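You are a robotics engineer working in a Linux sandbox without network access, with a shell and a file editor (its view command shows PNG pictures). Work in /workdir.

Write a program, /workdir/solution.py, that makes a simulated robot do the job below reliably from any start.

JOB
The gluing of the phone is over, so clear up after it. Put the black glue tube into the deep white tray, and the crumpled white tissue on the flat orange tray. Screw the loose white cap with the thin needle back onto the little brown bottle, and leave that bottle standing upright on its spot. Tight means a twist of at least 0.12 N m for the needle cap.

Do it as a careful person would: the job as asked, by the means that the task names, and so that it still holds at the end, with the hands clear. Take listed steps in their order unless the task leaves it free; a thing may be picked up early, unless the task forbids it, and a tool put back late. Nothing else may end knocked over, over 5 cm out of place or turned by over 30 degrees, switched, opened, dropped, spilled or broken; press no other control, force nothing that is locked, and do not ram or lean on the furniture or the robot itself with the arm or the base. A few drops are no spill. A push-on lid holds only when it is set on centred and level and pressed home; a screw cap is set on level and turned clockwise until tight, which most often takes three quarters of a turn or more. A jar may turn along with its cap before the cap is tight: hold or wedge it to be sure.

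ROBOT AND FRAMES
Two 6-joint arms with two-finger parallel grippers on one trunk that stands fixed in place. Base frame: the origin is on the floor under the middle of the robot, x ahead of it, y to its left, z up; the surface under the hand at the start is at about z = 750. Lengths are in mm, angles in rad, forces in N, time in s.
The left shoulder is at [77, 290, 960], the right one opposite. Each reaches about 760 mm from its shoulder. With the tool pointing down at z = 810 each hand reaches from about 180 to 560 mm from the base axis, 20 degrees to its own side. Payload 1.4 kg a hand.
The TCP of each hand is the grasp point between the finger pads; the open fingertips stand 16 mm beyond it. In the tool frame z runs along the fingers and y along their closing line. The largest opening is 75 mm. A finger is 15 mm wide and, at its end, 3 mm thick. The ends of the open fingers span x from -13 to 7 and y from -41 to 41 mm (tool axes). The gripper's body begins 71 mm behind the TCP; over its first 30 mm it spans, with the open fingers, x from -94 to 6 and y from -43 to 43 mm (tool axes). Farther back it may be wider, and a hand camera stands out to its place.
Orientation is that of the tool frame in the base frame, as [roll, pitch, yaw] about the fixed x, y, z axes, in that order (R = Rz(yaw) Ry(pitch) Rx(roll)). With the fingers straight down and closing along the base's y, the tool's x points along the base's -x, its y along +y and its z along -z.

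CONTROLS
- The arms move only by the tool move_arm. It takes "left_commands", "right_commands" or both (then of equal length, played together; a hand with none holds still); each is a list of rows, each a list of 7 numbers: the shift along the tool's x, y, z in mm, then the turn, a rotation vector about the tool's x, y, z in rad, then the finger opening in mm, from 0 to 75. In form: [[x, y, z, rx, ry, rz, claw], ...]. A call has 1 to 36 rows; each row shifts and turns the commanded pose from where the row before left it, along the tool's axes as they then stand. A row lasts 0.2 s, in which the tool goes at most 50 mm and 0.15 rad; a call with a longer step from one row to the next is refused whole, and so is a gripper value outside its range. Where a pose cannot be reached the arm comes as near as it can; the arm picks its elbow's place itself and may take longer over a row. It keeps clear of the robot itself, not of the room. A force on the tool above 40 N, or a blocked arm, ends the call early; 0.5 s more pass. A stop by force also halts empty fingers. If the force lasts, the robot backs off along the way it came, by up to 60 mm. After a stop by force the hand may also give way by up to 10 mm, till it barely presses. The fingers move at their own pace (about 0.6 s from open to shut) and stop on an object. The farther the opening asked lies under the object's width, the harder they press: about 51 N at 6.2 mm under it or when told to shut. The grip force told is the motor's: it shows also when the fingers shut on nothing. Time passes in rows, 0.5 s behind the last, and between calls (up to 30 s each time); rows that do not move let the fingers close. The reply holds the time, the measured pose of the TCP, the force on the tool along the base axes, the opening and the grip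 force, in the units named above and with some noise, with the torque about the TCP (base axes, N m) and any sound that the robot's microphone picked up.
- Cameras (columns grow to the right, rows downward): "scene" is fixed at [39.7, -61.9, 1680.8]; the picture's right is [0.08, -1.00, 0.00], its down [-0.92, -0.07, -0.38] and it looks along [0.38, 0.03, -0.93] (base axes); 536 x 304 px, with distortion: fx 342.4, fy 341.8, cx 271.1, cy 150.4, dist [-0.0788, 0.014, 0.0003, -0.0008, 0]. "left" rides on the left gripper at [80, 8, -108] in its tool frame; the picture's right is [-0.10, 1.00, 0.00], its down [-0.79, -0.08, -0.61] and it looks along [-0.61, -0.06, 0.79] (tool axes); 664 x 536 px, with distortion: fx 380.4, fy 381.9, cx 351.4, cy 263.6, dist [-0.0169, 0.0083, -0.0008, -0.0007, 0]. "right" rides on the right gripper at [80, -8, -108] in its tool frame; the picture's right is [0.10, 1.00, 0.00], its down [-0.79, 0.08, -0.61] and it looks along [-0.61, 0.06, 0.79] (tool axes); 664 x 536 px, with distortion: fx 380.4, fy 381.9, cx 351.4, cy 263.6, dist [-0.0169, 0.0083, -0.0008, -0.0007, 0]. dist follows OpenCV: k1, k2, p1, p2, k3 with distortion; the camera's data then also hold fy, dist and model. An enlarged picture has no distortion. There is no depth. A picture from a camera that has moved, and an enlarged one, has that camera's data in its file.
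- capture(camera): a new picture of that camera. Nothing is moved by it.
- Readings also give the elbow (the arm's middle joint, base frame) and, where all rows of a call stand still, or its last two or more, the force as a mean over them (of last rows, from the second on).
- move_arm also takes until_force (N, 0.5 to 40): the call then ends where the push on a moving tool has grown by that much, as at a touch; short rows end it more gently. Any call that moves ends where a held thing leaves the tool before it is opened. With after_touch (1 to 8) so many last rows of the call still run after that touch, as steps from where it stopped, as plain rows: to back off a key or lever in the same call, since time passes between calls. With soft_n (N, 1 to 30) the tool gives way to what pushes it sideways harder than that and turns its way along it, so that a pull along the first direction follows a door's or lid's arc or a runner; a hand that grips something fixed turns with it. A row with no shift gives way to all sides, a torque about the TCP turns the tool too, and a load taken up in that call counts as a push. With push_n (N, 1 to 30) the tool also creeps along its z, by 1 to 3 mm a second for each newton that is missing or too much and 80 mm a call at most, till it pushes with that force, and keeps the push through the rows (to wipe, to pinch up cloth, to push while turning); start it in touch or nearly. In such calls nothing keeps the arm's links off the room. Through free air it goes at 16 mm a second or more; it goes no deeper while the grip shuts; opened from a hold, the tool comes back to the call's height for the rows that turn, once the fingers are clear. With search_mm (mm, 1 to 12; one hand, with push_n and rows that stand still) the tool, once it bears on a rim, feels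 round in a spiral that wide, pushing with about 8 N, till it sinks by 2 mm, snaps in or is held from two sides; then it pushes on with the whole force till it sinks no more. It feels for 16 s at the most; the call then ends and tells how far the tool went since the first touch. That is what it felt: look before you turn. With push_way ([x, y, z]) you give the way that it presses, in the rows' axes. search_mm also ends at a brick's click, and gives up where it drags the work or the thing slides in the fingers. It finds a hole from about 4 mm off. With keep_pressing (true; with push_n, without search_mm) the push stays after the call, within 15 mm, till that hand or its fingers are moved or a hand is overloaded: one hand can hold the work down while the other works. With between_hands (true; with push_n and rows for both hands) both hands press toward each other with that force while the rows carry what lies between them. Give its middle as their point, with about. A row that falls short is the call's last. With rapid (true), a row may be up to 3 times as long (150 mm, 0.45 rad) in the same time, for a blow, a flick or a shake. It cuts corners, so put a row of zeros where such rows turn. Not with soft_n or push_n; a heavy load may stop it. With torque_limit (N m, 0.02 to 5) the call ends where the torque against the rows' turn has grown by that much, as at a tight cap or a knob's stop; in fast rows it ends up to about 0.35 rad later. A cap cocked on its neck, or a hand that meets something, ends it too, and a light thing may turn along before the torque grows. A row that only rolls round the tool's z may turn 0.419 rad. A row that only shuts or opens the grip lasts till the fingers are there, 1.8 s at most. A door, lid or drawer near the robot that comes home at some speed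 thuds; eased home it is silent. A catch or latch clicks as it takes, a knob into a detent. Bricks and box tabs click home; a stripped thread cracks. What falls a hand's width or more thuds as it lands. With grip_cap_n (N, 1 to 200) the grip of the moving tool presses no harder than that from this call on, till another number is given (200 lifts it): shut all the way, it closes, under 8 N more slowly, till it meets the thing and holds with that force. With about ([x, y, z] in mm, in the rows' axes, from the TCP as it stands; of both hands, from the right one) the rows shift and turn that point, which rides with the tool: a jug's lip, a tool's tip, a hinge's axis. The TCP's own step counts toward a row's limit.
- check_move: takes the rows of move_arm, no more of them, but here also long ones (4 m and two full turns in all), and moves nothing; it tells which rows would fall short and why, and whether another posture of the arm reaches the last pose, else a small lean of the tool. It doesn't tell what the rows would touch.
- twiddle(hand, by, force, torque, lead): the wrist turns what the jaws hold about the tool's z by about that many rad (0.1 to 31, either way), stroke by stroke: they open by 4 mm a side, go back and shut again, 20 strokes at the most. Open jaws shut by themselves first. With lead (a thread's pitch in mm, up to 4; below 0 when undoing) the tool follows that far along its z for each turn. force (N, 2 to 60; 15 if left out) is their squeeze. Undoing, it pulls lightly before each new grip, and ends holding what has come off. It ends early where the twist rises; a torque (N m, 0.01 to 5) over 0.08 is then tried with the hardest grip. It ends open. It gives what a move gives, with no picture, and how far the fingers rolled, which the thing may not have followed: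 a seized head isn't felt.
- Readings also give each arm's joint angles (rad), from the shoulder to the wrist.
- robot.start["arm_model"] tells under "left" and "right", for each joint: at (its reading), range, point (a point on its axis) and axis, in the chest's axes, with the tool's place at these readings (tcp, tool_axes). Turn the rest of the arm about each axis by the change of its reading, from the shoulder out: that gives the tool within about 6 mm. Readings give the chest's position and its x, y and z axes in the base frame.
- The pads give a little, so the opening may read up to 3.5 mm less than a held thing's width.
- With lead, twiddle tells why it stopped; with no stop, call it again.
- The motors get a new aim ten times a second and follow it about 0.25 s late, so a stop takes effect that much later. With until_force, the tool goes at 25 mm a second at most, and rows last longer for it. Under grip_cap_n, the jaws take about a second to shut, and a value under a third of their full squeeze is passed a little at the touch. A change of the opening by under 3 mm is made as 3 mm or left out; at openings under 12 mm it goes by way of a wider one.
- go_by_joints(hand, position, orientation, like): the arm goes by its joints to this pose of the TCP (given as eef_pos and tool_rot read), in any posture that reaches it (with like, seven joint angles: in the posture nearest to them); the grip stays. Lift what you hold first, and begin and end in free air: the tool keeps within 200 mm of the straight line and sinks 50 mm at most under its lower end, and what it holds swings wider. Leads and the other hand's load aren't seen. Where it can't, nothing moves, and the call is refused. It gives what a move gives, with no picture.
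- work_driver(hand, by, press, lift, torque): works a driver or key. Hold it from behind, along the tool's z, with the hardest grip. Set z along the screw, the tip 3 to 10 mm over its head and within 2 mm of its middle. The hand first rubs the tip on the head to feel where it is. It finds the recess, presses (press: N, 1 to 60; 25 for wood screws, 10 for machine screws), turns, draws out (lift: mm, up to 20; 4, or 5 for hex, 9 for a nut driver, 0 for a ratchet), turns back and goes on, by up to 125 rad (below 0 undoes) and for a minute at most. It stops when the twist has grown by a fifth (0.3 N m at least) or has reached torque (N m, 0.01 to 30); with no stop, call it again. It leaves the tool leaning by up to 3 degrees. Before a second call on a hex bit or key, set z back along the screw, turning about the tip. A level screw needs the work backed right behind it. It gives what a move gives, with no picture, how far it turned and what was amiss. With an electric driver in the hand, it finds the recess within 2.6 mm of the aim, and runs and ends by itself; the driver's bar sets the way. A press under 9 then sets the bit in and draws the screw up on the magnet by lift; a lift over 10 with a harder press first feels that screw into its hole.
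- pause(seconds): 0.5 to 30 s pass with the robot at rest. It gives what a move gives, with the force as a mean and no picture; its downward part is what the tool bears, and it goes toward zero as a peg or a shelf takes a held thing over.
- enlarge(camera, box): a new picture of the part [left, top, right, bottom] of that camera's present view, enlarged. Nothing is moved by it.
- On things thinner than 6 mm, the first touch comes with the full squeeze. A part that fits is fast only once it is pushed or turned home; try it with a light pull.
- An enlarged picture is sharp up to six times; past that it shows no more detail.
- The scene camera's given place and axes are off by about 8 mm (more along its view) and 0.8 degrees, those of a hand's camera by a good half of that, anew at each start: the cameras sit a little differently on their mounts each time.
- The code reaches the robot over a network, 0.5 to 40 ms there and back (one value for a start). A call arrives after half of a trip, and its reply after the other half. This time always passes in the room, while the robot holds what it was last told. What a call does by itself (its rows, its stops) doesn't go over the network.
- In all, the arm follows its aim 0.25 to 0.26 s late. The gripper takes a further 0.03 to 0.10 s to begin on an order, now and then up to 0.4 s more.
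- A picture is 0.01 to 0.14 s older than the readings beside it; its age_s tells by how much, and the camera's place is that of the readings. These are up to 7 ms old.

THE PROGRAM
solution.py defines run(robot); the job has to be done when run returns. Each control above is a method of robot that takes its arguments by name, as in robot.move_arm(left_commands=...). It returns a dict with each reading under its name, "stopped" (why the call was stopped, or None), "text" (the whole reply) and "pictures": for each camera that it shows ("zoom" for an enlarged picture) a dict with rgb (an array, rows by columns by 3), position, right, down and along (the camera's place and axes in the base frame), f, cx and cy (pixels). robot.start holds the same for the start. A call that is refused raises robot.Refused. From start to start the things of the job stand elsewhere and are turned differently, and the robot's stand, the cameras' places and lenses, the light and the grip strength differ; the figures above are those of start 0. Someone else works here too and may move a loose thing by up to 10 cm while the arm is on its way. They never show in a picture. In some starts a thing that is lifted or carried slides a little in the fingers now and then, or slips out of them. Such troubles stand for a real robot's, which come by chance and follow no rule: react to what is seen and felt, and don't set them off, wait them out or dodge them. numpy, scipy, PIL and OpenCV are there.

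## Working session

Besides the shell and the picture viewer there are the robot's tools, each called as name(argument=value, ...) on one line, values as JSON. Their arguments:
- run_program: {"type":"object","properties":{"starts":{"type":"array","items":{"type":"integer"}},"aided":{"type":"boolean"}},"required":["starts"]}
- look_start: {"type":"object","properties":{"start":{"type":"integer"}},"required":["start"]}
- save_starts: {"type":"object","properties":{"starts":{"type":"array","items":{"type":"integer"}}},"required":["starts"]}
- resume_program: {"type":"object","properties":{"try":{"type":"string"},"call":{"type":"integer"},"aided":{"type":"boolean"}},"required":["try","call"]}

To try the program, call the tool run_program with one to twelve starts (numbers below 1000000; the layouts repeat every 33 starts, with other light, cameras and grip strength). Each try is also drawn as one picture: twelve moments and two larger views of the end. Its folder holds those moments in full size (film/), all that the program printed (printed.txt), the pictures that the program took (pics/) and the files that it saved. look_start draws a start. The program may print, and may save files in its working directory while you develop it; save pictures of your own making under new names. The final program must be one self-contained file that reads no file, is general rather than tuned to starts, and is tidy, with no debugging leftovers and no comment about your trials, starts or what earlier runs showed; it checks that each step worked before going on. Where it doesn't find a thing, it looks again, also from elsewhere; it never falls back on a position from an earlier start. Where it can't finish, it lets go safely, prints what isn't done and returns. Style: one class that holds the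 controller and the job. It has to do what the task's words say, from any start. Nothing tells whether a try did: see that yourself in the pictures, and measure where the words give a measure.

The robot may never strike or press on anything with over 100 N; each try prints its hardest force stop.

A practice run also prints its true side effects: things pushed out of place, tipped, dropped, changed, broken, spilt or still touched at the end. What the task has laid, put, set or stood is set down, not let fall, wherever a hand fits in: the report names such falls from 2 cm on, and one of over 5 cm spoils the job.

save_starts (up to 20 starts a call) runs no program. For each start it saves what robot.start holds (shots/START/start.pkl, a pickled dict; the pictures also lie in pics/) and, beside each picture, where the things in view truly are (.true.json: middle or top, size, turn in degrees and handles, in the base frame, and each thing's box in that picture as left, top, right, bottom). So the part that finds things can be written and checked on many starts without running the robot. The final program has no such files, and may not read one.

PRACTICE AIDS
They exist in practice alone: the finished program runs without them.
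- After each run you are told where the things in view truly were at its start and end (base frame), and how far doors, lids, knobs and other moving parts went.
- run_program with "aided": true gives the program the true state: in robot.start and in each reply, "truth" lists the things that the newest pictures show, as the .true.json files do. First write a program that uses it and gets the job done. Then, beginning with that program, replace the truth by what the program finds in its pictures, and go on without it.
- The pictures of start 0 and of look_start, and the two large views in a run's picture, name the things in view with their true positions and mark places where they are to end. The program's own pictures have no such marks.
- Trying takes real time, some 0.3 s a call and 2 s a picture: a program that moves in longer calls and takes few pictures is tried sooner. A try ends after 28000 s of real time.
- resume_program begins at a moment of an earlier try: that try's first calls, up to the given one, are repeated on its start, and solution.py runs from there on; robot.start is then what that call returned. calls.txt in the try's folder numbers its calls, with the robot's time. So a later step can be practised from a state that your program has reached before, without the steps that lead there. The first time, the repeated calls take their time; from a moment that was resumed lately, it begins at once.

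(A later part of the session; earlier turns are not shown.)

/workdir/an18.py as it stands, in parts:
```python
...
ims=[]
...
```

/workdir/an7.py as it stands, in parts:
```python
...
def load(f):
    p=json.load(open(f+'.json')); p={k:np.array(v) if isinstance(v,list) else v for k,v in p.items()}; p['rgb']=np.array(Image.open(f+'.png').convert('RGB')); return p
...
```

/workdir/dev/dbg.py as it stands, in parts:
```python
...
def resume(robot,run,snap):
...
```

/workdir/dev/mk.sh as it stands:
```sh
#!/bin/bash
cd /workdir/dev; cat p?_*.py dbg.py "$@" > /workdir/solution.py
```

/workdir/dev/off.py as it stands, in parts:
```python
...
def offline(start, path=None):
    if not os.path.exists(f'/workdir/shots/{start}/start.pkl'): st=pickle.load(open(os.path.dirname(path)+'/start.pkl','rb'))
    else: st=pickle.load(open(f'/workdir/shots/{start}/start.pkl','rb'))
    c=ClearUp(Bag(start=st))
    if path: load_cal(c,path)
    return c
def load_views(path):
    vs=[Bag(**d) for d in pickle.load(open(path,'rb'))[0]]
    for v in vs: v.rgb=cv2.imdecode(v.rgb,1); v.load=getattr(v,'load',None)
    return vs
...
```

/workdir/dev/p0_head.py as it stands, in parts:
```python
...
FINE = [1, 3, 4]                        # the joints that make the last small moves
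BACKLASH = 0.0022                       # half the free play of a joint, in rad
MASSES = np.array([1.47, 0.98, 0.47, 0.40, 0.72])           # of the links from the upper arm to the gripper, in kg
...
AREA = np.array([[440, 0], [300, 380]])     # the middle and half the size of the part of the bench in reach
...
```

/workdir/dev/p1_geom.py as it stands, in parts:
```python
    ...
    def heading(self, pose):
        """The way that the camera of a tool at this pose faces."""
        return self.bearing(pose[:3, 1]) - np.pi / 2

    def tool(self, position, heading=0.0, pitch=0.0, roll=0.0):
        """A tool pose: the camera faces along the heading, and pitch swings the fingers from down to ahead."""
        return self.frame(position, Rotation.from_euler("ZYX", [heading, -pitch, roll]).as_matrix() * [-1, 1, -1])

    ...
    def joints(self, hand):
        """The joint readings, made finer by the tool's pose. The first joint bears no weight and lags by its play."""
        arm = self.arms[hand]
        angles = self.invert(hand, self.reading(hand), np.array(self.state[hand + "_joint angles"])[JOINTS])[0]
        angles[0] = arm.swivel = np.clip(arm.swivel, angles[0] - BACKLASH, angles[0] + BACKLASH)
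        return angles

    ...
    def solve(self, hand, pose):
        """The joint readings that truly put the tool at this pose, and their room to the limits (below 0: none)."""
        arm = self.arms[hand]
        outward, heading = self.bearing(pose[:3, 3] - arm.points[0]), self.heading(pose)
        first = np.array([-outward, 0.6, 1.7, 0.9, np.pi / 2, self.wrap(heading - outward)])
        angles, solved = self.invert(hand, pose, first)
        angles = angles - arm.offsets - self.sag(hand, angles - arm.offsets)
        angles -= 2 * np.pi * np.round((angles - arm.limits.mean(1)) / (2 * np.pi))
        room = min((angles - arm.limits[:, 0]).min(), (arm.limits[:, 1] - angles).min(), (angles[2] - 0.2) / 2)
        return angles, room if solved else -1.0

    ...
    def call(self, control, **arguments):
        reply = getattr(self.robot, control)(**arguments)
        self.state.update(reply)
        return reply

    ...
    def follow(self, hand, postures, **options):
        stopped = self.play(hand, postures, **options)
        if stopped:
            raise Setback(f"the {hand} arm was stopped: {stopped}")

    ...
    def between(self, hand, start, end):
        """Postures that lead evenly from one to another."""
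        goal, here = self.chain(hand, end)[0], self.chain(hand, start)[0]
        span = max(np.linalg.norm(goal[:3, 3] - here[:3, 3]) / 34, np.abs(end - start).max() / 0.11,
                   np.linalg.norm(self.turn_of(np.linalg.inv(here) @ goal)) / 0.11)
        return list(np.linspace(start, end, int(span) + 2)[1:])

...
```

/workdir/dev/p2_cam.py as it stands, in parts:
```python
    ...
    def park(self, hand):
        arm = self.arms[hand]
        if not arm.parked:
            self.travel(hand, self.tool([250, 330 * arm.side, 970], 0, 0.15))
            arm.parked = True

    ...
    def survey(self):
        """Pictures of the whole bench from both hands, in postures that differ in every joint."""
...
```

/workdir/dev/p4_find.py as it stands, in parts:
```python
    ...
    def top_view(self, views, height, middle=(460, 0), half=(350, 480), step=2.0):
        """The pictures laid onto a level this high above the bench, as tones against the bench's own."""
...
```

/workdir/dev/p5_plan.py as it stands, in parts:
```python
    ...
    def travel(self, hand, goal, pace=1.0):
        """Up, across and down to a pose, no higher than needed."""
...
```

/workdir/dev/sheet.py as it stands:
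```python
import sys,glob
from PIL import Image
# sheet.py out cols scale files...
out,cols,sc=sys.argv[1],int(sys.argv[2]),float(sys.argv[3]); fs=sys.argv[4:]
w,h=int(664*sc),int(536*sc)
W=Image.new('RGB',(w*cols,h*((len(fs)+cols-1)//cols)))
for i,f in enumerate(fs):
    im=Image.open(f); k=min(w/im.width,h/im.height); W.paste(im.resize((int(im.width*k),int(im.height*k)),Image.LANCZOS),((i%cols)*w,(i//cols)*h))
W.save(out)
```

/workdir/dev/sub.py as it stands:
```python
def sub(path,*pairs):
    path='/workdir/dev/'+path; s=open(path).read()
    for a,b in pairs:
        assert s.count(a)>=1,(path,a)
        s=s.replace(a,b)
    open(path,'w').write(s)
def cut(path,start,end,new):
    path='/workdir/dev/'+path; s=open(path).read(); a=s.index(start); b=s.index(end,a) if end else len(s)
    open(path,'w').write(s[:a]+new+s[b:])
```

View /workdir/s.png

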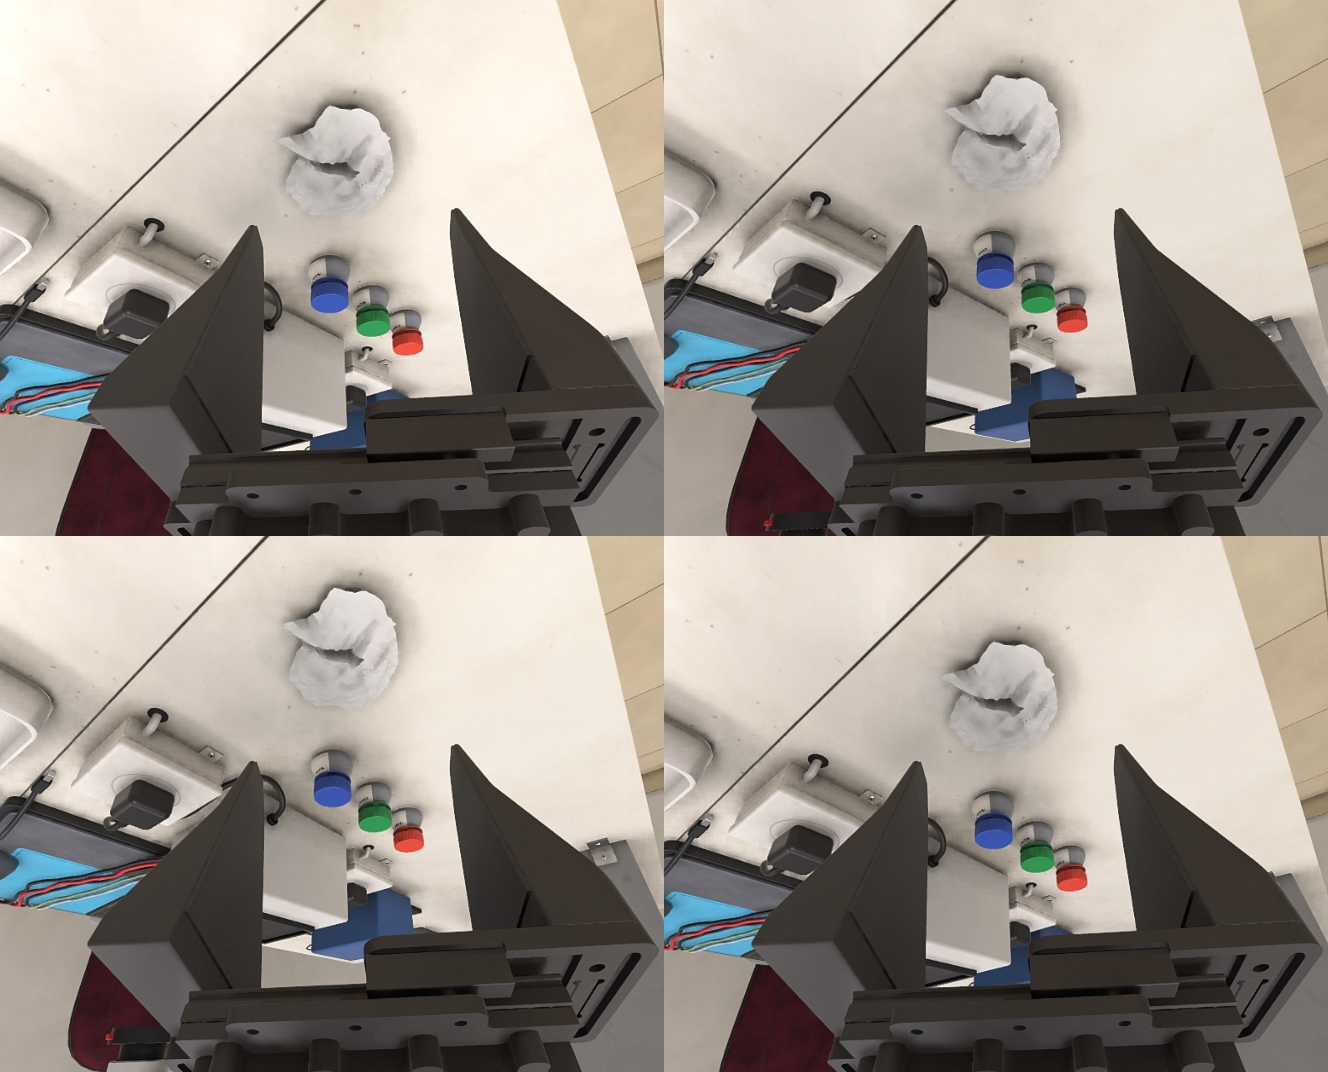

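```bash
cd /workdir; cat > dev/r2.py <<'EOF'
def shift(a,b):
    g=[cv2.cvtColor(np.ascontiguousarray(p['rgb']),cv2.COLOR_RGB2GRAY)[:200].astype(np.float32) for p in (a,b)]
    return np.round(cv2.phaseCorrelate(g[0],g[1],cv2.createHanningWindow(g[0].shape[::-1],cv2.CV_32F))[0],1)
def run(robot):
    c=resume(robot,'033_start3','look18'); h='left'; c.arms[h].opening=75; c.arms['right'].opening=75
    c.arms['right'].parked=False; c.park('right')
    def test(tag,pose,pace=1.0):
        t0=c.state['t']; c.travel(h,pose,pace); t1=c.state['t']
        a=robot.capture(camera=h)['pictures'][h]; q=c.joints(h)
        c.call('pause',seconds=1.5); b=robot.capture(camera=h)['pictures'][h]
        print(tag,'dur %.1f'%(t1-t0),np.degrees(q).round(),'dq',np.degrees(c.joints(h)-q).round(1),'shift',shift(a,b))
    home=c.tool([250,330,970],0,.15)
    for x,pace in ((609,1),(609,.5),(580,1),(540,1),(450,1)):
        c.travel(h,home); c.call('pause',seconds=1.5)
        test(f'x{x} pace{pace}',c.tool([x,279,882],np.radians(14),np.radians(20)),pace)
    test('back',home)
    test('roll',c.tool([400,200,900],np.radians(100),0))
    test('unroll',c.tool([400,200,900],np.radians(-60),0))
EOF
dev/mk.sh r2.py
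```

```text
(no output)
```

run_program(starts=[3], aided=true)

```text
start 3: the program crashed; ended at 7 s after 3 calls; force stops 0; side effects: none; picture: runs/036_start3/film.png
truly, at the start (base frame, mm): black glue tube middle [592.0, 137.0, 760.0], turned 161.0 degrees; white tray top [654.0, -38.0, 753.0], turned -139.0 degrees; crumpled tissue middle [638.0, 267.0, 758.0]; silicone parts tray middle [442.0, 196.0, 755.0], turned 65.0 degrees; needle bottle middle [337.0, -150.0, 774.0], turned -89.0 degrees; alcohol pad tin middle [424.0, -219.0, 757.0], turned 45.0 degrees; lid middle [541.0, -220.0, 860.0], turned -135.0 degrees; cleaning sponge middle [353.0, -283.0, 761.0]; needle cap middle [482.0, -6.0, 763.0], turned 48.0 degrees; alcohol bottle middle [541.0, -220.0, 806.0], turned -135.0 degrees; big plastic cup middle [503.0, -275.0, 785.0], turned 45.0 degrees; lid middle [593.0, -188.0, 831.0], turned -135.0 degrees; small plastic cup middle [458.0, -317.0, 770.0], turned 45.0 degrees; flux bottle middle [593.0, -188.0, 791.0], turned -135.0 degrees; spare battery middle [399.0, -357.0, 752.0], turned 49.0 degrees; cap of the black glue tube middle [577.0, 195.0, 766.0], turned 161.0 degrees
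truly, at the end (base frame, mm): black glue tube middle [592.0, 137.0, 760.0], turned 161.0 degrees; white tray top [654.0, -38.0, 753.0], turned -139.0 degrees; crumpled tissue middle [638.0, 267.0, 758.0]; silicone parts tray middle [442.0, 196.0, 755.0], turned 65.0 degrees; needle bottle middle [337.0, -150.0, 774.0], turned -89.0 degrees; toothbrush middle [251.0, -378.0, 758.0], turned 49.0 degrees; cleaning sponge middle [353.0, -283.0, 761.0]; spare battery middle [307.0, -442.0, 752.0], turned 40.0 degrees; spare battery middle [399.0, -357.0, 752.0], turned 49.0 degrees; small plastic cup middle [458.0, -317.0, 770.0], turned 45.0 degrees; alcohol pad tin middle [424.0, -219.0, 757.0], turned 45.0 degrees; big plastic cup middle [503.0, -275.0, 785.0], turned 45.0 degrees; heating plate middle [170.0, -594.0, 790.0], turned 45.0 degrees; lid middle [541.0, -220.0, 860.0], turned -135.0 degrees; alcohol bottle middle [541.0, -220.0, 806.0], turned -135.0 degrees; desolder wick reel middle [571.0, -289.0, 766.0], turned 55.0 degrees
Traceback (most recent call last):
  File "solution.py", line 1607, in run
    test(f'x{x} pace{pace}',c.tool([x,279,882],np.radians(14),np.radians(20)),pace)
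    ~~~~^^^^^^^^^^^^^^^^^^^^^^^^^^^^^^^^^^^^^^^^^^^^^^^^^^^^^^^^^^^^^^^^^^^^^^^^^^^
  File "solution.py", line 1600, in test
    t0=c.state['t']; c.travel(h,pose,pace); t1=c.state['t']
                     ~~~~~~~~^^^^^^^^^^^^^
  File "solution.py", line 928, in travel
    here, start, end = self.true_tool(hand), self.joints(hand), self.solve_or_fail(hand, goal)
                                                                ~~~~~~~~~~~~~~~~~~^^^^^^^^^^^^
  File "solution.py", line 222, in solve_or_fail
    raise Setback(f"the {hand} arm does not reach {pose[:3, 3].round()}")
<run_path>.Setback: the left arm does not reach [609. 279. 882.]
```

```bash
cd /workdir; python - <<'EOF'
s=open('dev/r2.py').read()
s=s.replace("((609,1),(609,.5),(580,1),(540,1),(450,1))","((600,1),(600,.5),(580,1),(540,1),(450,1))")
s=s.replace("        test(f'x{x} pace{pace}',c.tool([x,279,882],np.radians(14),np.radians(20)),pace)","        test(f'x{x} pace{pace}',c.tool([x,279,882],np.radians(14),np.radians(21)),pace)")
open('dev/r2.py','w').write(s)
EOF
dev/mk.sh r2.py; cat > an26.py <<'EOF'
exec(open('/workdir/dev/off.py').read())
c=offline(3,'runs/033_start3/survey.pkl')
v=load_views('runs/033_start3/look18.pkl')[0]; T=v.tool
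print(T.round(3), np.degrees(c.heading(T)), np.degrees(np.arccos(-T[2,2])))
for x in (609,600,590,580): print(x,c.solve('left',c.tool([x,279,882],np.radians(14),np.radians(21))))
print(c.arms['left'].limits)
EOF
python an26.py
```

```text
[[ -0.91  -0.23   0.34 608.9 ]
 [ -0.22   0.97   0.08 279.31]
 [ -0.35  -0.    -0.94 881.96]
 [  0.     0.     0.     1.  ]] 13.400676118328168 20.393689445607567
609 (array([0.06, 1.11, 0.48, 1.13, 1.64, 0.25]), np.float64(0.13860313587323228))
600 (array([0.06, 1.01, 0.67, 1.04, 1.64, 0.25]), np.float64(0.2358976219121575))
590 (array([0.07, 0.94, 0.82, 0.97, 1.64, 0.25]), np.float64(0.3085053515594416))
580 (array([0.07, 0.87, 0.93, 0.92, 1.64, 0.25]), np.float64(0.36647229570860984))
[[-2.58  3.02]
 [-1.54  2.06]
 [ 0.03  3.05]
 [-1.54  1.54]
 [ 0.03  3.11]
 [-2.06  2.06]]
```

run_program(starts=[3], aided=true)

```text
start 3: the program ran to its end; ended at 88 s after 43 calls; force stops 0; side effects: none; picture: runs/037_start3/film.png
truly, at the start (base frame, mm): black glue tube middle [592.0, 137.0, 760.0], turned 161.0 degrees; white tray top [654.0, -38.0, 753.0], turned -139.0 degrees; crumpled tissue middle [638.0, 267.0, 758.0]; silicone parts tray middle [442.0, 196.0, 755.0], turned 65.0 degrees; needle bottle middle [337.0, -150.0, 774.0], turned -89.0 degrees; alcohol pad tin middle [424.0, -219.0, 757.0], turned 45.0 degrees; lid middle [541.0, -220.0, 860.0], turned -135.0 degrees; cleaning sponge middle [353.0, -283.0, 761.0]; needle cap middle [482.0, -6.0, 763.0], turned 48.0 degrees; alcohol bottle middle [541.0, -220.0, 806.0], turned -135.0 degrees; big plastic cup middle [503.0, -275.0, 785.0], turned 45.0 degrees; lid middle [593.0, -188.0, 831.0], turned -135.0 degrees; small plastic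 cup middle [458.0, -317.0, 770.0], turned 45.0 degrees; flux bottle middle [593.0, -188.0, 791.0], turned -135.0 degrees; spare battery middle [399.0, -357.0, 752.0], turned 49.0 degrees; cap of the black glue tube middle [577.0, 195.0, 766.0], turned 161.0 degrees
truly, at the end (base frame, mm): black glue tube middle [592.0, 137.0, 760.0], turned 161.0 degrees; white tray top [654.0, -38.0, 753.0], turned -139.0 degrees; crumpled tissue middle [638.0, 267.0, 758.0]; silicone parts tray middle [442.0, 196.0, 755.0], turned 65.0 degrees; needle bottle middle [337.0, -150.0, 774.0], turned -89.0 degrees; cap of the black glue tube middle [577.0, 195.0, 766.0], turned 161.0 degrees; toothbrush middle [251.0, -378.0, 758.0], turned 49.0 degrees; cleaning sponge middle [353.0, -283.0, 761.0]; spare battery middle [307.0, -442.0, 752.0], turned 40.0 degrees; needle cap middle [482.0, -6.0, 763.0], turned 48.0 degrees; spare battery middle [399.0, -357.0, 752.0], turned 49.0 degrees; small plastic cup middle [458.0, -317.0, 770.0], turned 45.0 degrees; alcohol pad tin middle [424.0, -219.0, 757.0], turned 45.0 degrees; heating plate middle [170.0, -594.0, 790.0], turned 45.0 degrees; big plastic cup middle [503.0, -275.0, 785.0], turned 45.0 degrees; lid middle [541.0, -220.0, 860.0], turned -135.0 degrees
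x600 pace1 dur 4.5 [ 4. 59. 37. 60. 94. 14.] dq [ 0.   0.2 -0.3  0.2 -0.1 -0. ] shift [0.7 0.7]
x600 pace0.5 dur 6.7 [ 4. 58. 40. 59. 94. 14.] dq [ 0.  -0.1  0.2 -0.1  0.   0. ] shift [0.7 0.4]
x580 pace1 dur 4.8 [ 4. 52. 53. 53. 94. 14.] dq [ 0.  -0.   0.  -0.  -0.  -0.1] shift [ 0.6 -0.1]
x540 pace1 dur 3.9 [ 4. 38. 73. 44. 94. 14.] dq [ 0.  -0.   0.1 -0.   0.   0. ] shift [0.6 0.1]
x450 pace1 dur 3.2 [  5.  19. 104.  33.  94.  15.] dq [ 0. -0.  0. -0.  0.  0.] shift [0.6 0.4]
back dur 3.0 [ -8. -17. 120.  65.  87. -10.] dq [-0. -0.  0. -0. -0. -0.] shift [0.5 0.1]
roll dur 5.4 [ 11.  15. 104.  57.  88. 108.] dq [ 0. -0.  0. -0.  0.  0.] shift [0.3 0. ]
unroll dur 6.4 [ 22.  27.  88.  61.  88. -41.] dq [0. 0. 0. 0. 0. 0.] shift [ 0.5 -0. ]
```

```bash
cd /workdir; python - <<'EOF'
s=open('dev/r2.py').read()
a=s.index("    def test(")
s=s[:a]+'''    def test(tag,q,pace=1.0):
        t0=c.state['t']; c.follow(h,c.between(h,c.joints(h),q),pace=pace,rest=1); t1=c.state['t']
        a=robot.capture(camera=h)['pictures'][h]; q=c.joints(h)
        c.call('pause',seconds=1.5); b=robot.capture(camera=h)['pictures'][h]
        print(tag,'dur %.1f'%(t1-t0),np.degrees(q).round(),'dq',np.degrees(c.joints(h)-q).round(1),'shift',shift(a,b),c.state[h+'_ft_force'])
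    home=c.tool([250,330,970],0,.15)
    def Q(e): return np.array([.06,1.11-(e-.48)*.5,e,1.13-(e-.48)*.5,1.64,.25])
    for e in (.55,.45,.35):
        c.travel(h,home); test(f'far {e}',Q(e))
    for e in (.55,.45,.35,.25):
        c.follow(h,c.between(h,c.joints(h),Q(.9)),rest=1); test(f'near {e}',Q(e))
    test('leave',Q(.9))
    test('slow .35',Q(.35),.3)
'''
open('dev/r2.py','w').write(s)
EOF
dev/mk.sh r2.py
```

```text
(no output)
```

run_program(starts=[3], aided=true)

```text
start 3: the program ran to its end; ended at 62 s after 44 calls; force stops 0; side effects: none; picture: runs/038_start3/film.png
truly, at the start (base frame, mm): black glue tube middle [592.0, 137.0, 760.0], turned 161.0 degrees; white tray top [654.0, -38.0, 753.0], turned -139.0 degrees; crumpled tissue middle [638.0, 267.0, 758.0]; silicone parts tray middle [442.0, 196.0, 755.0], turned 65.0 degrees; needle bottle middle [337.0, -150.0, 774.0], turned -89.0 degrees; alcohol pad tin middle [424.0, -219.0, 757.0], turned 45.0 degrees; lid middle [541.0, -220.0, 860.0], turned -135.0 degrees; cleaning sponge middle [353.0, -283.0, 761.0]; needle cap middle [482.0, -6.0, 763.0], turned 48.0 degrees; alcohol bottle middle [541.0, -220.0, 806.0], turned -135.0 degrees; big plastic cup middle [503.0, -275.0, 785.0], turned 45.0 degrees; lid middle [593.0, -188.0, 831.0], turned -135.0 degrees; small plastic cup middle [458.0, -317.0, 770.0], turned 45.0 degrees; flux bottle middle [593.0, -188.0, 791.0], turned -135.0 degrees; spare battery middle [399.0, -357.0, 752.0], turned 49.0 degrees; cap of the black glue tube middle [577.0, 195.0, 766.0], turned 161.0 degrees
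truly, at the end (base frame, mm): black glue tube middle [592.0, 137.0, 760.0], turned 161.0 degrees; white tray top [654.0, -38.0, 753.0], turned -139.0 degrees; crumpled tissue middle [638.0, 267.0, 758.0]; silicone parts tray middle [442.0, 196.0, 755.0], turned 65.0 degrees; needle bottle middle [337.0, -150.0, 774.0], turned -89.0 degrees; cap of the black glue tube middle [577.0, 195.0, 766.0], turned 161.0 degrees; lid middle [750.0, 269.0, 782.0], turned 45.0 degrees; solder paste jar middle [750.0, 269.0, 767.0], turned 45.0 degrees; lid middle [792.0, 311.0, 782.0], turned 45.0 degrees; toothbrush middle [251.0, -378.0, 758.0], turned 49.0 degrees; solder mask jar middle [792.0, 311.0, 767.0], turned 45.0 degrees; power supply plug middle [764.0, 120.0, 783.0], turned 45.0 degrees; cleaning sponge middle [353.0, -283.0, 761.0]; spare battery middle [307.0, -442.0, 752.0], turned 40.0 degrees; lid middle [834.0, 353.0, 782.0], turned 45.0 degrees; spare battery middle [399.0, -357.0, 752.0], turned 49.0 degrees
far 0.55 dur 3.6 [ 4. 63. 30. 63. 93. 14.] dq [ 0.  -0.2  0.3 -0.2  0.  -0. ] shift [  4.2 -32.6] [-8.7, 1.8, -2.4]
far 0.45 dur 3.9 [ 4. 64. 28. 64. 94. 14.] dq [ 0.   0.1 -0.3  0.1  0.1  0. ] shift [  4.2 -31.3] [-8.8, 1.4, -2.2]
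far 0.35 dur 4.0 [ 4. 67. 20. 68. 94. 14.] dq [0.  0.5 0.1 1.  0.  0. ] shift [  6.4 -56.4] [-10.1, 1.6, -2.0]
near 0.55 dur 1.4 [ 4. 60. 34. 61. 94. 14.] dq [ 0.  -0.1  0.2 -0.1  0.1 -0. ] shift [0.5 0.6] [-10.3, 1.7, -2.5]
near 0.45 dur 1.5 [ 4. 64. 28. 65. 94. 14.] dq [ 0.   0.2 -1.2  0.5  0.1  0.1] shift [  5.8 -52.2] [-8.7, 0.9, -1.9]
near 0.35 dur 1.9 [ 3. 66. 22. 67. 94. 14.] dq [-0.   0.3 -1.   0.4 -0.   0.1] shift [  8.3 -79.5] [-8.1, -0.1, 0.1]
near 0.25 dur 1.9 [ 3. 65. 23. 67. 94. 14.] dq [ 0.  -0.3 -0.  -0.2 -0.  -0. ] shift [  8.4 -65.9] [-8.7, 0.0, 0.3]
leave dur 1.8 [ 3. 54. 50. 54. 94. 14.] dq [ 0.  -0.2  0.8 -0.5 -0.1 -0. ] shift [148.9 -12.3] [13.3, -1.2, 1.1]
slow .35 dur 1.7 [ 3. 65. 21. 67. 94. 14.] dq [ 0.  -0.   1.2 -0.1  0.  -0. ] shift [  7.3 -70.5] [-7.8, 0.6, -1.2]
```

```bash
cd /workdir; cat an18.py; python - <<'EOF'
import pickle
L=pickle.load(open('/workdir/layouts.pkl','rb'))
for s in range(33):
    d=L[s]; o=[]
    for n in ('black glue tube','crumpled tissue','white tray','silicone parts tray','needle cap','needle bottle'):
        x=d.get(n); 
        o.append('-' if not x else '(%4.0f,%4.0f|%4.0f)'%(*(x.get('centre') or x['top'])[:2],x.get('yaw',0) or 0))
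    print(s,*o)
EOF
```

```text
exec(open('dev/off.py').read())
ims=[]
for s in map(int,sys.argv[1:]):
    c=offline(s,f'cal/{s}.pkl'); c.bench=744; vs=load_views(f'cal/{s}.pkl'); print(s)
    t=time.time(); c.take_stock(vs); c.trace('stock',vs); print('%.1fs'%(time.time()-t))
    top=c.top_view(vs,12,AREA[0],AREA[1]+150); g=np.clip(150+top.tones*130,0,255).astype(np.uint8)[...,::-1].copy(); g[c.clutter.heights>0,2]=255
    ims.append(g.transpose(1,0,2)[::-1,::-1])
    for n,tr_ in ((TUBE,WHITE_TRAY),(TISSUE,ORANGE_TRAY)):
        t=time.time(); r=c.route(n,tr_,c.things[n]); w=r or c.first_leg(n); c.trace('pick',*w[1:]); 
        if r: c.trace('put',c.stance(w[1],n,c.berths(n,tr_),w[2],[n,tr_ if n==TISSUE else None]))
        else:
            c.true_tool0=c.true_tool; c.true_tool=lambda h,a=None: w[3] if a is None else c.true_tool0(h,a)
            y=c.relay(w[1],n,tr_,w[2]); c.trace('relay',y); c.true_tool=c.true_tool0
            if y: w=c.route(n,tr_,y[2]); c.trace('pick',*w[1:]); c.trace('put',c.stance(w[1],n,c.berths(n,tr_),w[2],[n]))
        print('  %.1fs'%(time.time()-t))
cv2.imwrite('s.png',np.vstack([np.hstack(ims[:3]),np.hstack(ims[3:])]))
0 ( 321, 116|-154) ( 262, 240|   0) ( 521,  33|  90) ( 238,-104|  30) ( 345, -63|  93) ( 347,-251|  59)
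1 ( 321, 116|-154) ( 262, 240|   0) ( 521,  33|  90) ( 214, -76| 171) ( 345, -63|  93) ( 343,-160|  62)
2 ( 321,  66|-154) ( 262, 190|   0) ( 521, -17|  90) ( 246,-201|-117) ( 345,-113|  93) ( 398,-204| -90)
3 ( 592, 137| 161) ( 638, 267|   0) ( 654, -38|-139) ( 442, 196|  65) ( 482,  -6|  48) ( 337,-150| -89)
4 ( 321,  66|-154) ( 262, 190|   0) ( 521, -17|  90) ( 247,-123| -74) ( 345,-113|  93) ( 341,-183|-114)
5 ( 592, 137| 161) ( 638, 267|   0) ( 675, -62|  45) ( 397, 155|  53) ( 482,  -6|  48) ( 405,-115| 105)
6 ( 321, 116|-154) ( 262, 240|   0) ( 521,  33|  90) ( 221,-124| 159) ( 345, -63|  93) ( 359,-195| -25)
7 ( 321, 116|-154) ( 262, 240|   0) ( 521,  33|  90) ( 216, -92| 170) ( 345, -63|  93) ( 403,-183|-121)
8 ( 371,  66|-154) ( 312, 190|   0) ( 554,   0|  85) ( 268,-106| 115) ( 395,-113|  93) ( 413,-270| -70)
9 ( 321, 166|-154) ( 262, 290|   0) ( 521,  83|  90) ( 239, -16|  15) ( 345, -13|  93) ( 392,-113| 102)
10 ( 321, 116|-154) ( 262, 240|   0) ( 515,  52| -90) ( 217, -22| -79) ( 345, -63|  93) ( 378,-182|  32)
11 ( 321, 116|-154) ( 262, 240|   0) ( 497,  38| -93) ( 247, -14| -89) ( 345, -63|  93) ( 318,-214| -35)
12 ( 321, 116|-154) ( 262, 240|   0) ( 521,  33|  90) ( 220, -74|-138) ( 345, -63|  93) ( 270,-188|  50)
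13 ( 592, 137| 161) ( 638, 267|   0) ( 653, -34|  42) ( 371, 114| -70) ( 482,  -6|  48) ( 372,-120| -56)
14 ( 321, 116|-154) ( 262, 240|   0) ( 521,  33|  90) ( 253,-156|   7) ( 345, -63|  93) ( 409,   1| -96)
15 ( 321, 116|-154) ( 262, 240|   0) ( 521,  33|  90) ( 186,-142|  38) ( 345, -63|  93) ( 294,-232|-129)
16 ( 321, 116|-154) ( 262, 240|   0) ( 521,  33|  90) ( 250, -50| -55) ( 345, -63|  93) ( 285,-171|-108)
17 ( 321, 116|-154) ( 262, 240|   0) ( 521,  33|  90) ( 225,-111| 125) ( 345, -63|  93) ( 364,-144|  59)
18 ( 321, 116|-154) ( 262, 240|   0) ( 521,  33|  90) ( 218,-124| 134) ( 345, -63|  93) ( 407,-189|-124)
19 ( 371, 116|-154) ( 312, 240|   0) ( 556,  54|  97) ( 265, -85| 116) ( 395, -63|  93) ( 440,-193|  42)
20 ( 592, 137| 161) ( 638, 267|   0) ( 675, -62|  45) ( 374, 115| 167) ( 482,  -6|  48) ( 391, -56|  89)
21 ( 321, 166|-154) ( 262, 290|   0) ( 521,  83|  90) ( 232,  28| 147) ( 345, -13|  93) ( 409,-128|  -6)
22 ( 592, 137| 161) ( 638, 267|   0) ( 675, -62|  45) ( 320,  68|  76) ( 482,  -6|  48) ( 452, -67|  -6)
23 ( 592, 138| 161) ( 638, 268|   0) ( 675, -62|  45) ( 339,  95| -44) ( 482,  -5|  48) ( 424, -33|-175)
24 ( 321, 116|-154) ( 262, 240|   0) ( 474,  44|  90) ( 227,-117| -52) ( 345, -63|  93) ( 378,-221|  34)
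25 ( 321, 116|-154) ( 262, 240|   0) ( 488,  44|  93) ( 232, -94|   8) ( 345, -63|  93) ( 397,-187| -25)
26 ( 321, 116|-154) ( 262, 240|   0) ( 521,  33|  90) ( 215, -91| -75) ( 345, -63|  93) ( 336,-137| -32)
27 ( 321, 116|-154) ( 262, 240|   0) ( 521,  33|  90) ( 185, -75|  18) ( 345, -63|  93) ( 284,-195|  49)
28 ( 321, 166|-154) ( 262, 290|   0) ( 521,  83|  90) ( 233, -65|-177) ( 345, -13|  93) ( 377,-233| -51)
29 ( 321, 116|-154) ( 262, 240|   0) ( 521,  33|  90) ( 232,-111| 119) ( 345, -63|  93) ( 344,-130| -25)
30 ( 321, 116|-154) ( 262, 240|   0) ( 521,  33|  90) ( 209, -70| 164) ( 345, -63|  93) ( 331,-231| -61)
31 ( 321,  66|-154) ( 262, 190|   0) ( 521, -17|  90) ( 241, -92|-134) ( 345,-113|  93) ( 351,-295|  88)
32 ( 321, 116|-154) ( 262, 240|   0) ( 521,  33|  90) ( 269,-127| -81) ( 345, -63|  93) ( 387,-182|-148)
```

```bash
cd /workdir; python - <<'EOF'
exec(open('dev/sub.py').read())
sub('p1_geom.py',("(angles[2] - 0.2) / 2)","angles[2] - STRAIGHT)"))
sub('p0_head.py',("BACKLASH = 0.0022 ","STRAIGHT = 0.58                         # with the elbow bent less than this, in rad, the hand is not where it is read\nBACKLASH = 0.0022 "))
s=open('an18.py').read()
s=s.replace("    top=c.top_view(vs,12,AREA[0],AREA[1]+150); g=np.clip(150+top.tones*130,0,255).astype(np.uint8)[...,::-1].copy(); g[c.clutter.heights>0,2]=255\n    ims.append(g.transpose(1,0,2)[::-1,::-1])\n","")
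s=s[:s.index("cv2.imwrite")]
open('an18.py','w').write(s)
EOF
python an18.py 3 22
```

```text
3
0.0 bench 744.0 {'glue tube': '(575,153,0|98)', 'tissue': '(620,282,0|1)', 'white tray': '(645,-20,0|43)', 'orange tray': '(429,205,0|67)', 'bottle': '(334,-142,0|0)', 'needle cap': '(494,12,3|10)'}
10.5s
0.0 pick left (575,155,18|h-262 p0 r0)
0.0 relay 9.5 (409,29,18|h-137 p0 r0)
0.0 pick right (408,28,19|h43 p38 r0)
0.0 put 4.8 (632,-31,22|h35 p38 r0)
  16.3s
0.0 pick left (619,282,19|h16 p20 r-0)
0.0 put 9.2 (428,205,19|h37 p20 r0)
  0.3s
22
0.0 bench 744.0 {'glue tube': '(571,130,0|96)', 'tissue': '(618,257,0|-1)', 'white tray': '(654,-64,0|45)', 'orange tray': '(309,64,0|76)', 'bottle': '(440,-73,0|-0)', 'needle cap': '(488,-8,3|6)'}
10.2s
0.0 pick left (570,132,18|h-264 p0 r0)
0.0 relay 8.6 (529,119,18|h-138 p0 r0)
0.0 pick right (528,118,19|h42 p38 r0)
0.0 put 5.5 (651,-65,22|h21 p38 r0)
  10.0s
0.0 pick left (617,257,19|h14 p20 r-0)
0.0 put 8.7 (308,64,19|h46 p20 r-0)
  0.3s
```

```bash
cd /workdir; cut -c1-200 runs/033_start14/printed.txt | head -60; echo; grep -v -E "^\S+ [0-9]+ (bottle|capped)" runs/033_start2/printed.txt | cut -c1-160 | head -90
```

```text
58.1 bench 742.1 {'glue tube': '(321,119,0|145)', 'tissue': '(265,240,0|34)', 'white tray': '(522,36,0|90)', 'orange tray': '(260,-155,0|7)', 'bottle': '(412,2,0|-1)', 'needle cap': '(361,-46,3|58)'}
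58.1 pick left (323,117,18|h-35 p0 r0)
80.2 see glue tube 0.84 (323,119,0|151) d [2. 0.]
82.1 see glue tube 0.86 (319,120,0|151) d [-4.  1.]
90.5 grip (320,118,21|h-29 p-0 r-0) 30.7 25.3 [-0.4, -1.2, 0.7]
91.6 put 0.0 (522,38,21|h-270 p0 r0)
Setback: the left arm does not reach above [523. -24. 763.]
91.6 put 0.0 (522,38,21|h-270 p0 r0)
Setback: the left arm does not reach above [523. -24. 763.]
91.6 put 0.0 (522,38,21|h-270 p0 r0)
Setback: the left arm does not reach above [523. -24. 763.]
91.6 put 0.0 (522,38,21|h-270 p0 r0)
Setback: the left arm does not reach above [523. -24. 763.]
91.6 put 0.0 (522,38,21|h-270 p0 r0)
Setback: the left arm does not reach above [523. -24. 763.]
91.6 put 0.0 (522,38,21|h-270 p0 r0)
Setback: the left arm does not reach above [523. -24. 763.]
91.6 put 0.0 (522,38,21|h-270 p0 r0)
Setback: the left arm does not reach above [523. -24. 763.]
91.6 put 0.0 (522,38,21|h-270 p0 r0)
Setback: the left arm does not reach above [523. -24. 763.]
99.0 touch (319,119,21|h-29 p-0 r-0) 30.7 26.0 [1.7, 0.0, 0.2]
104.6 pick left (267,242,18|h49 p0 r0)
108.3 see tissue 0.84 (266,243,0|34) d [0. 2.]
110.2 see tissue 0.77 (265,242,0|36) d [-1. -0.]
121.4 grip (268,244,23|h50 p0 r-0) 25.1 3.2 [-0.7, 0.1, -1.4]
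122.7 put 0.0 (262,-155,18|h7 p0 r0)
127.5 see orange tray 0.78 (261,-156,0|8) d [ 2. -1.]
129.3 see orange tray 0.80 (260,-157,0|7) d [-1. -1.]
135.5 touch (261,-155,29|h6 p-0 r1) 25.0 2.8 [-1.1, 1.4, 0.0]
143.3 see tissue 0.68 (262,-154,0|-11) d [2. 2.]
143.3 see orange tray 0.86 (259,-157,0|7) d [-1.  0.]
143.3 pick left (363,-43,21|h-122 p17 r0)
150.0 1 loose (357,-47,0|58) 0.83 2.7
151.5 2 loose (357,-46,3|53) 0.84 2.31
152.7 3 loose (357,-46,3|52) 0.82 2.18
153.8 4 loose (357,-46,2|52) 0.83 2.22
161.2 grip (357,-41,19|h-127 p18 r-1) 18.1 51.9 [0.1, -0.7, 2.5]
162.6 5 held [ -0.07  -0.01  -1.   -10.75   3.49  23.61] 0.4 2.0
Setback: the cap is not seen in the fingers
162.6 6 held [ -0.07  -0.02  -1.   -10.82   3.53  23.78] 0.41 1.98
Setback: the cap is not seen in the fingers
162.6 7 held [ -0.09  -0.01  -1.   -10.66   3.49  23.9 ] 0.42 2.0
Setback: the cap is not seen in the fingers
162.6 8 held [ -0.07  -0.01  -1.   -10.75   3.46  23.52] 0.42 2.0
Setback: the cap is not seen in the fingers
162.6 9 held [ -0.07  -0.01  -1.   -10.61   3.5   23.38] 0.39 2.01
Setback: the cap is not seen in the fingers
162.6 10 held [ -0.08  -0.01  -1.   -10.23   3.45  22.88] 0.36 2.0
Setback: the cap is not seen in the fingers
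162.6 11 held [ -0.08  -0.01  -1.   -11.12   3.55  24.26] 0.42 2.01
Setback: the cap is not seen in the fingers
162.6 12 held [ -0.07  -0.01  -1.   -11.3    3.49  24.19] 0.4 2.0
Setback: the cap is not seen in the fingers
170.1 touch (359,-44,20|h-127 p17 r-0) 17.6 51.7 [-2.8, 2.5, 0.9]
Not done: the glue tube is not in the white tray; the cap is not tight on the standing bottle

58.4 bench 745.5 {'glue tube': '(311,65,0|145)', 'tissue': '(254,190,0|34)', 'white tray': '(511,-19,0|90)', 'orange tray': '(237,-203,0|64)', 'bottle': '(390,-
58.4 pick right (309,66,18|h-215 p0 r0)
81.5 see glue tube 0.84 (313,65,0|150) d [2. 0.]
83.5 see glue tube 0.82 (311,66,0|150) d [-2.  1.]
97.3 grip (308,64,18|h-210 p-0 r1) 29.9 24.5 [0.5, 0.0, 0.8]
98.7 put 0.9 (511,-21,21|h-82 p0 r0)
107.5 see white tray 0.67 (510,-15,0|89) d [-0.  5.]
109.8 see white tray 0.66 (515,-9,0|90) d [5. 6.]
116.4 touch (519,-9,19|h-82 p-0 r1) 29.9 24.8 [4.1, 2.1, -0.4]
123.4 see glue tube 0.79 (524,-5,0|-83) d [5. 1.]
123.4 see white tray 0.67 (516,-16,0|90) d [ 2. -7.]
123.4 pick right (255,190,19|h34 p10 r0)
129.4 see tissue 0.77 (254,189,0|36) d [-0. -1.]
130.9 see tissue 0.78 (254,189,0|36) d [ 0. -0.]
Setback: the right arm does not reach [254. 189. 890.]
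142.0 pick left (256,190,18|h36 p0 r0)
150.3 see tissue 0.68 (255,190,0|36) d [1. 1.]
152.2 see tissue 0.71 (255,190,0|38) d [0. 0.]
162.8 grip (258,192,23|h38 p-0 r0) 26.5 3.8 [-0.8, -0.4, -0.3]
Setback: the left arm was stopped: stopped in row 3 (left hand): the held thing left the tool; the commanded pose is now the measured one
164.1 put 0.2 (238,-201,18|h49 p0 r0)
168.1 see orange tray 0.82 (239,-204,0|65) d [ 2. -1.]
170.0 see orange tray 0.78 (238,-202,0|62) d [-1.  2.]
177.7 touch (240,-205,26|h47 p-1 r-1) 26.6 4.1 [-2.7, 5.1, 1.2]
185.7 see tissue 0.61 (241,-204,0|45) d [ 3. -0.]
185.7 see orange tray 0.81 (240,-203,0|63) d [ 2. -2.]
185.7 pick right (347,-100,21|h54 p17 r0)
197.0 1 loose (347,-101,2|54) 0.88 2.3
198.4 2 loose (346,-101,2|51) 0.87 2.15
199.7 3 loose (346,-101,3|60) 0.81 2.19
200.8 4 loose (346,-101,3|60) 0.8 2.21
209.2 grip (348,-100,21|h50 p18 r-0) 17.3 50.5 [1.0, 0.7, 0.1]
210.4 5 held [-0.63  0.   -0.78  7.58  0.22 14.18] 0.87 2.02
215.4 6 held [-0.62  0.   -0.79  7.13  0.25 14.74] 0.9 1.78
215.4 over [-2.14 -0.1  38.32] 1.05
220.9 8 held [-0.63  0.   -0.78  7.61  0.26 14.21] 0.88 2.05
220.9 over [-0.1  -0.21 16.69] 0.28
225.4 10 held [-0.63  0.   -0.78  7.63  0.24 14.15] 0.88 2.04
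225.4 over [ 0.54 -0.41  8.69] 1.05
230.9 12 held [-0.62  0.   -0.78  7.57  0.24 14.19] 0.89 2.06
230.9 over [-0.66  0.26  3.21] 0.31
232.2 14 held [-0.63  0.   -0.78  7.94  0.24 13.79] 0.91 2.07
232.2 over [-0.48 -0.19  0.44] 0.36
236.4 16 held [-0.62  0.   -0.78  7.49  0.24 14.32] 0.9 2.06
236.4 over [0.29 0.34 1.56] 0.2
237.9 18 held [-0.62  0.   -0.79  7.35  0.25 14.41] 0.89 2.11
237.9 over [2.46 0.73 0.32] 0.8
243.2 20 held [-0.62  0.   -0.79  7.48  0.25 14.26] 0.88 2.06
243.2 over [-0.5  -0.23  1.15] 0.62
244.4 22 held [-0.62  0.   -0.78  7.4   0.25 14.39] 0.92 2.09
244.4 over [-0.81  0.04  0.26] 0.64
249.7 24 held [-0.63  0.   -0.78  7.    0.24 14.92] 0.92 2.05
249.7 over [0.16 0.71 1.72] 0.18
251.0 26 held [-0.63  0.   -0.78  7.74  0.24 14.03] 0.9 2.07
251.0 over [-0.31 -0.43  0.28] 0.24
Setback: the cap does not go over the neck
255.4 28 held [-0.63  0.   -0.78  7.6   0.24 14.14] 0.88 1.94
256.9 29 held [-0.79 -0.03 -0.61 26.63 -3.67 -2.02] 0.24 1.83
Setback: the cap is not seen in the fingers
256.9 30 held [-0.62  0.   -0.78  7.52  0.26 14.24] 0.87 1.99
258.7 31 held [-0.61 -0.   -0.79  7.04  0.3  14.81] 0.81 1.78
258.7 over [-3.22  0.65 36.49] 0.97
263.2 33 held [-0.63  0.   -0.78  7.84  0.24 13.91] 0.89 2.05
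263.2 over [ 0.34 -1.52 18.14] 1.55
268.5 35 held [-0.63  0.   -0.78  7.68  0.24 14.1 ] 0.93 2.05
268.5 over [-0.44  0.78  7.09] 1.08
273.6 37 held [-0.62  0.   -0.78  7.44  0.25 14.35] 0.91 2.02
273.6 over [0.22 0.51 2.03] 1.33
275.2 39 held [-0.63  0.   -0.78  7.83  0.23 13.91] 0.88 2.08
275.2 over [ 2.18 -0.09  0.39] 0.94
280.4 41 held [-0.63  0.   -0.78  7.68  0.24 14.08] 0.9 2.04
280.4 over [0.41 0.24 1.16] 0.74
282.0 43 held [-0.62  0.   -0.78  7.56  0.27 14.18] 0.93 2.09
282.0 over [2.93 1.33 0.45] 1.31
287.1 45 held [-0.63  0.   -0.78  7.95  0.22 13.77] 0.85 2.05
287.1 over [ 0.99 -0.44  2.84] 0.23
291.1 47 held [-0.61  0.   -0.79  7.    0.25 14.85] 0.93 2.02
291.1 over [-0.48  1.58  2.38] 1.23
296.1 49 held [-0.63  0.   -0.77  7.9   0.23 13.84] 0.91 2.03
296.1 over [ 2.12 -1.14  2.56] 1.0
298.4 51 held [-0.62  0.   -0.78  7.65  0.24 14.08] 0.89 2.03
298.4 over [0.04 0.43 3.24] 0.39
Setback: the cap does not go over the neck
301.1 53 held [-0.62  0.   -0.78  7.37  0.25 14.36] 0.88 2.02
302.7 54 held [-0.62  0.   -0.79  7.06  0.25 14.85] 0.89 1.77
302.7 over [-1.67 -0.02 37.85] 0.11
306.3 56 held [-0.63  0.   -0.78  7.63  0.26 14.15] 0.91 2.04
306.3 over [ 0.48 -0.46 17.4 ] 1.11
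310.7 58 held [-0.62  0.   -0.78  7.42  0.26 14.38] 0.89 2.01
310.7 over [-0.48  0.32  8.05] 0.88
```

```bash
cd /workdir; python dev/sheet.py s.png 3 0.66 runs/033_start14/f004_loose.png runs/033_start14/f005_held.png runs/033_start2/f004_loose.png runs/033_start2/f005_held.png runs/033_start2/f014_held.png runs/033_start2/f018_held.png
```

```text
(no output)
```

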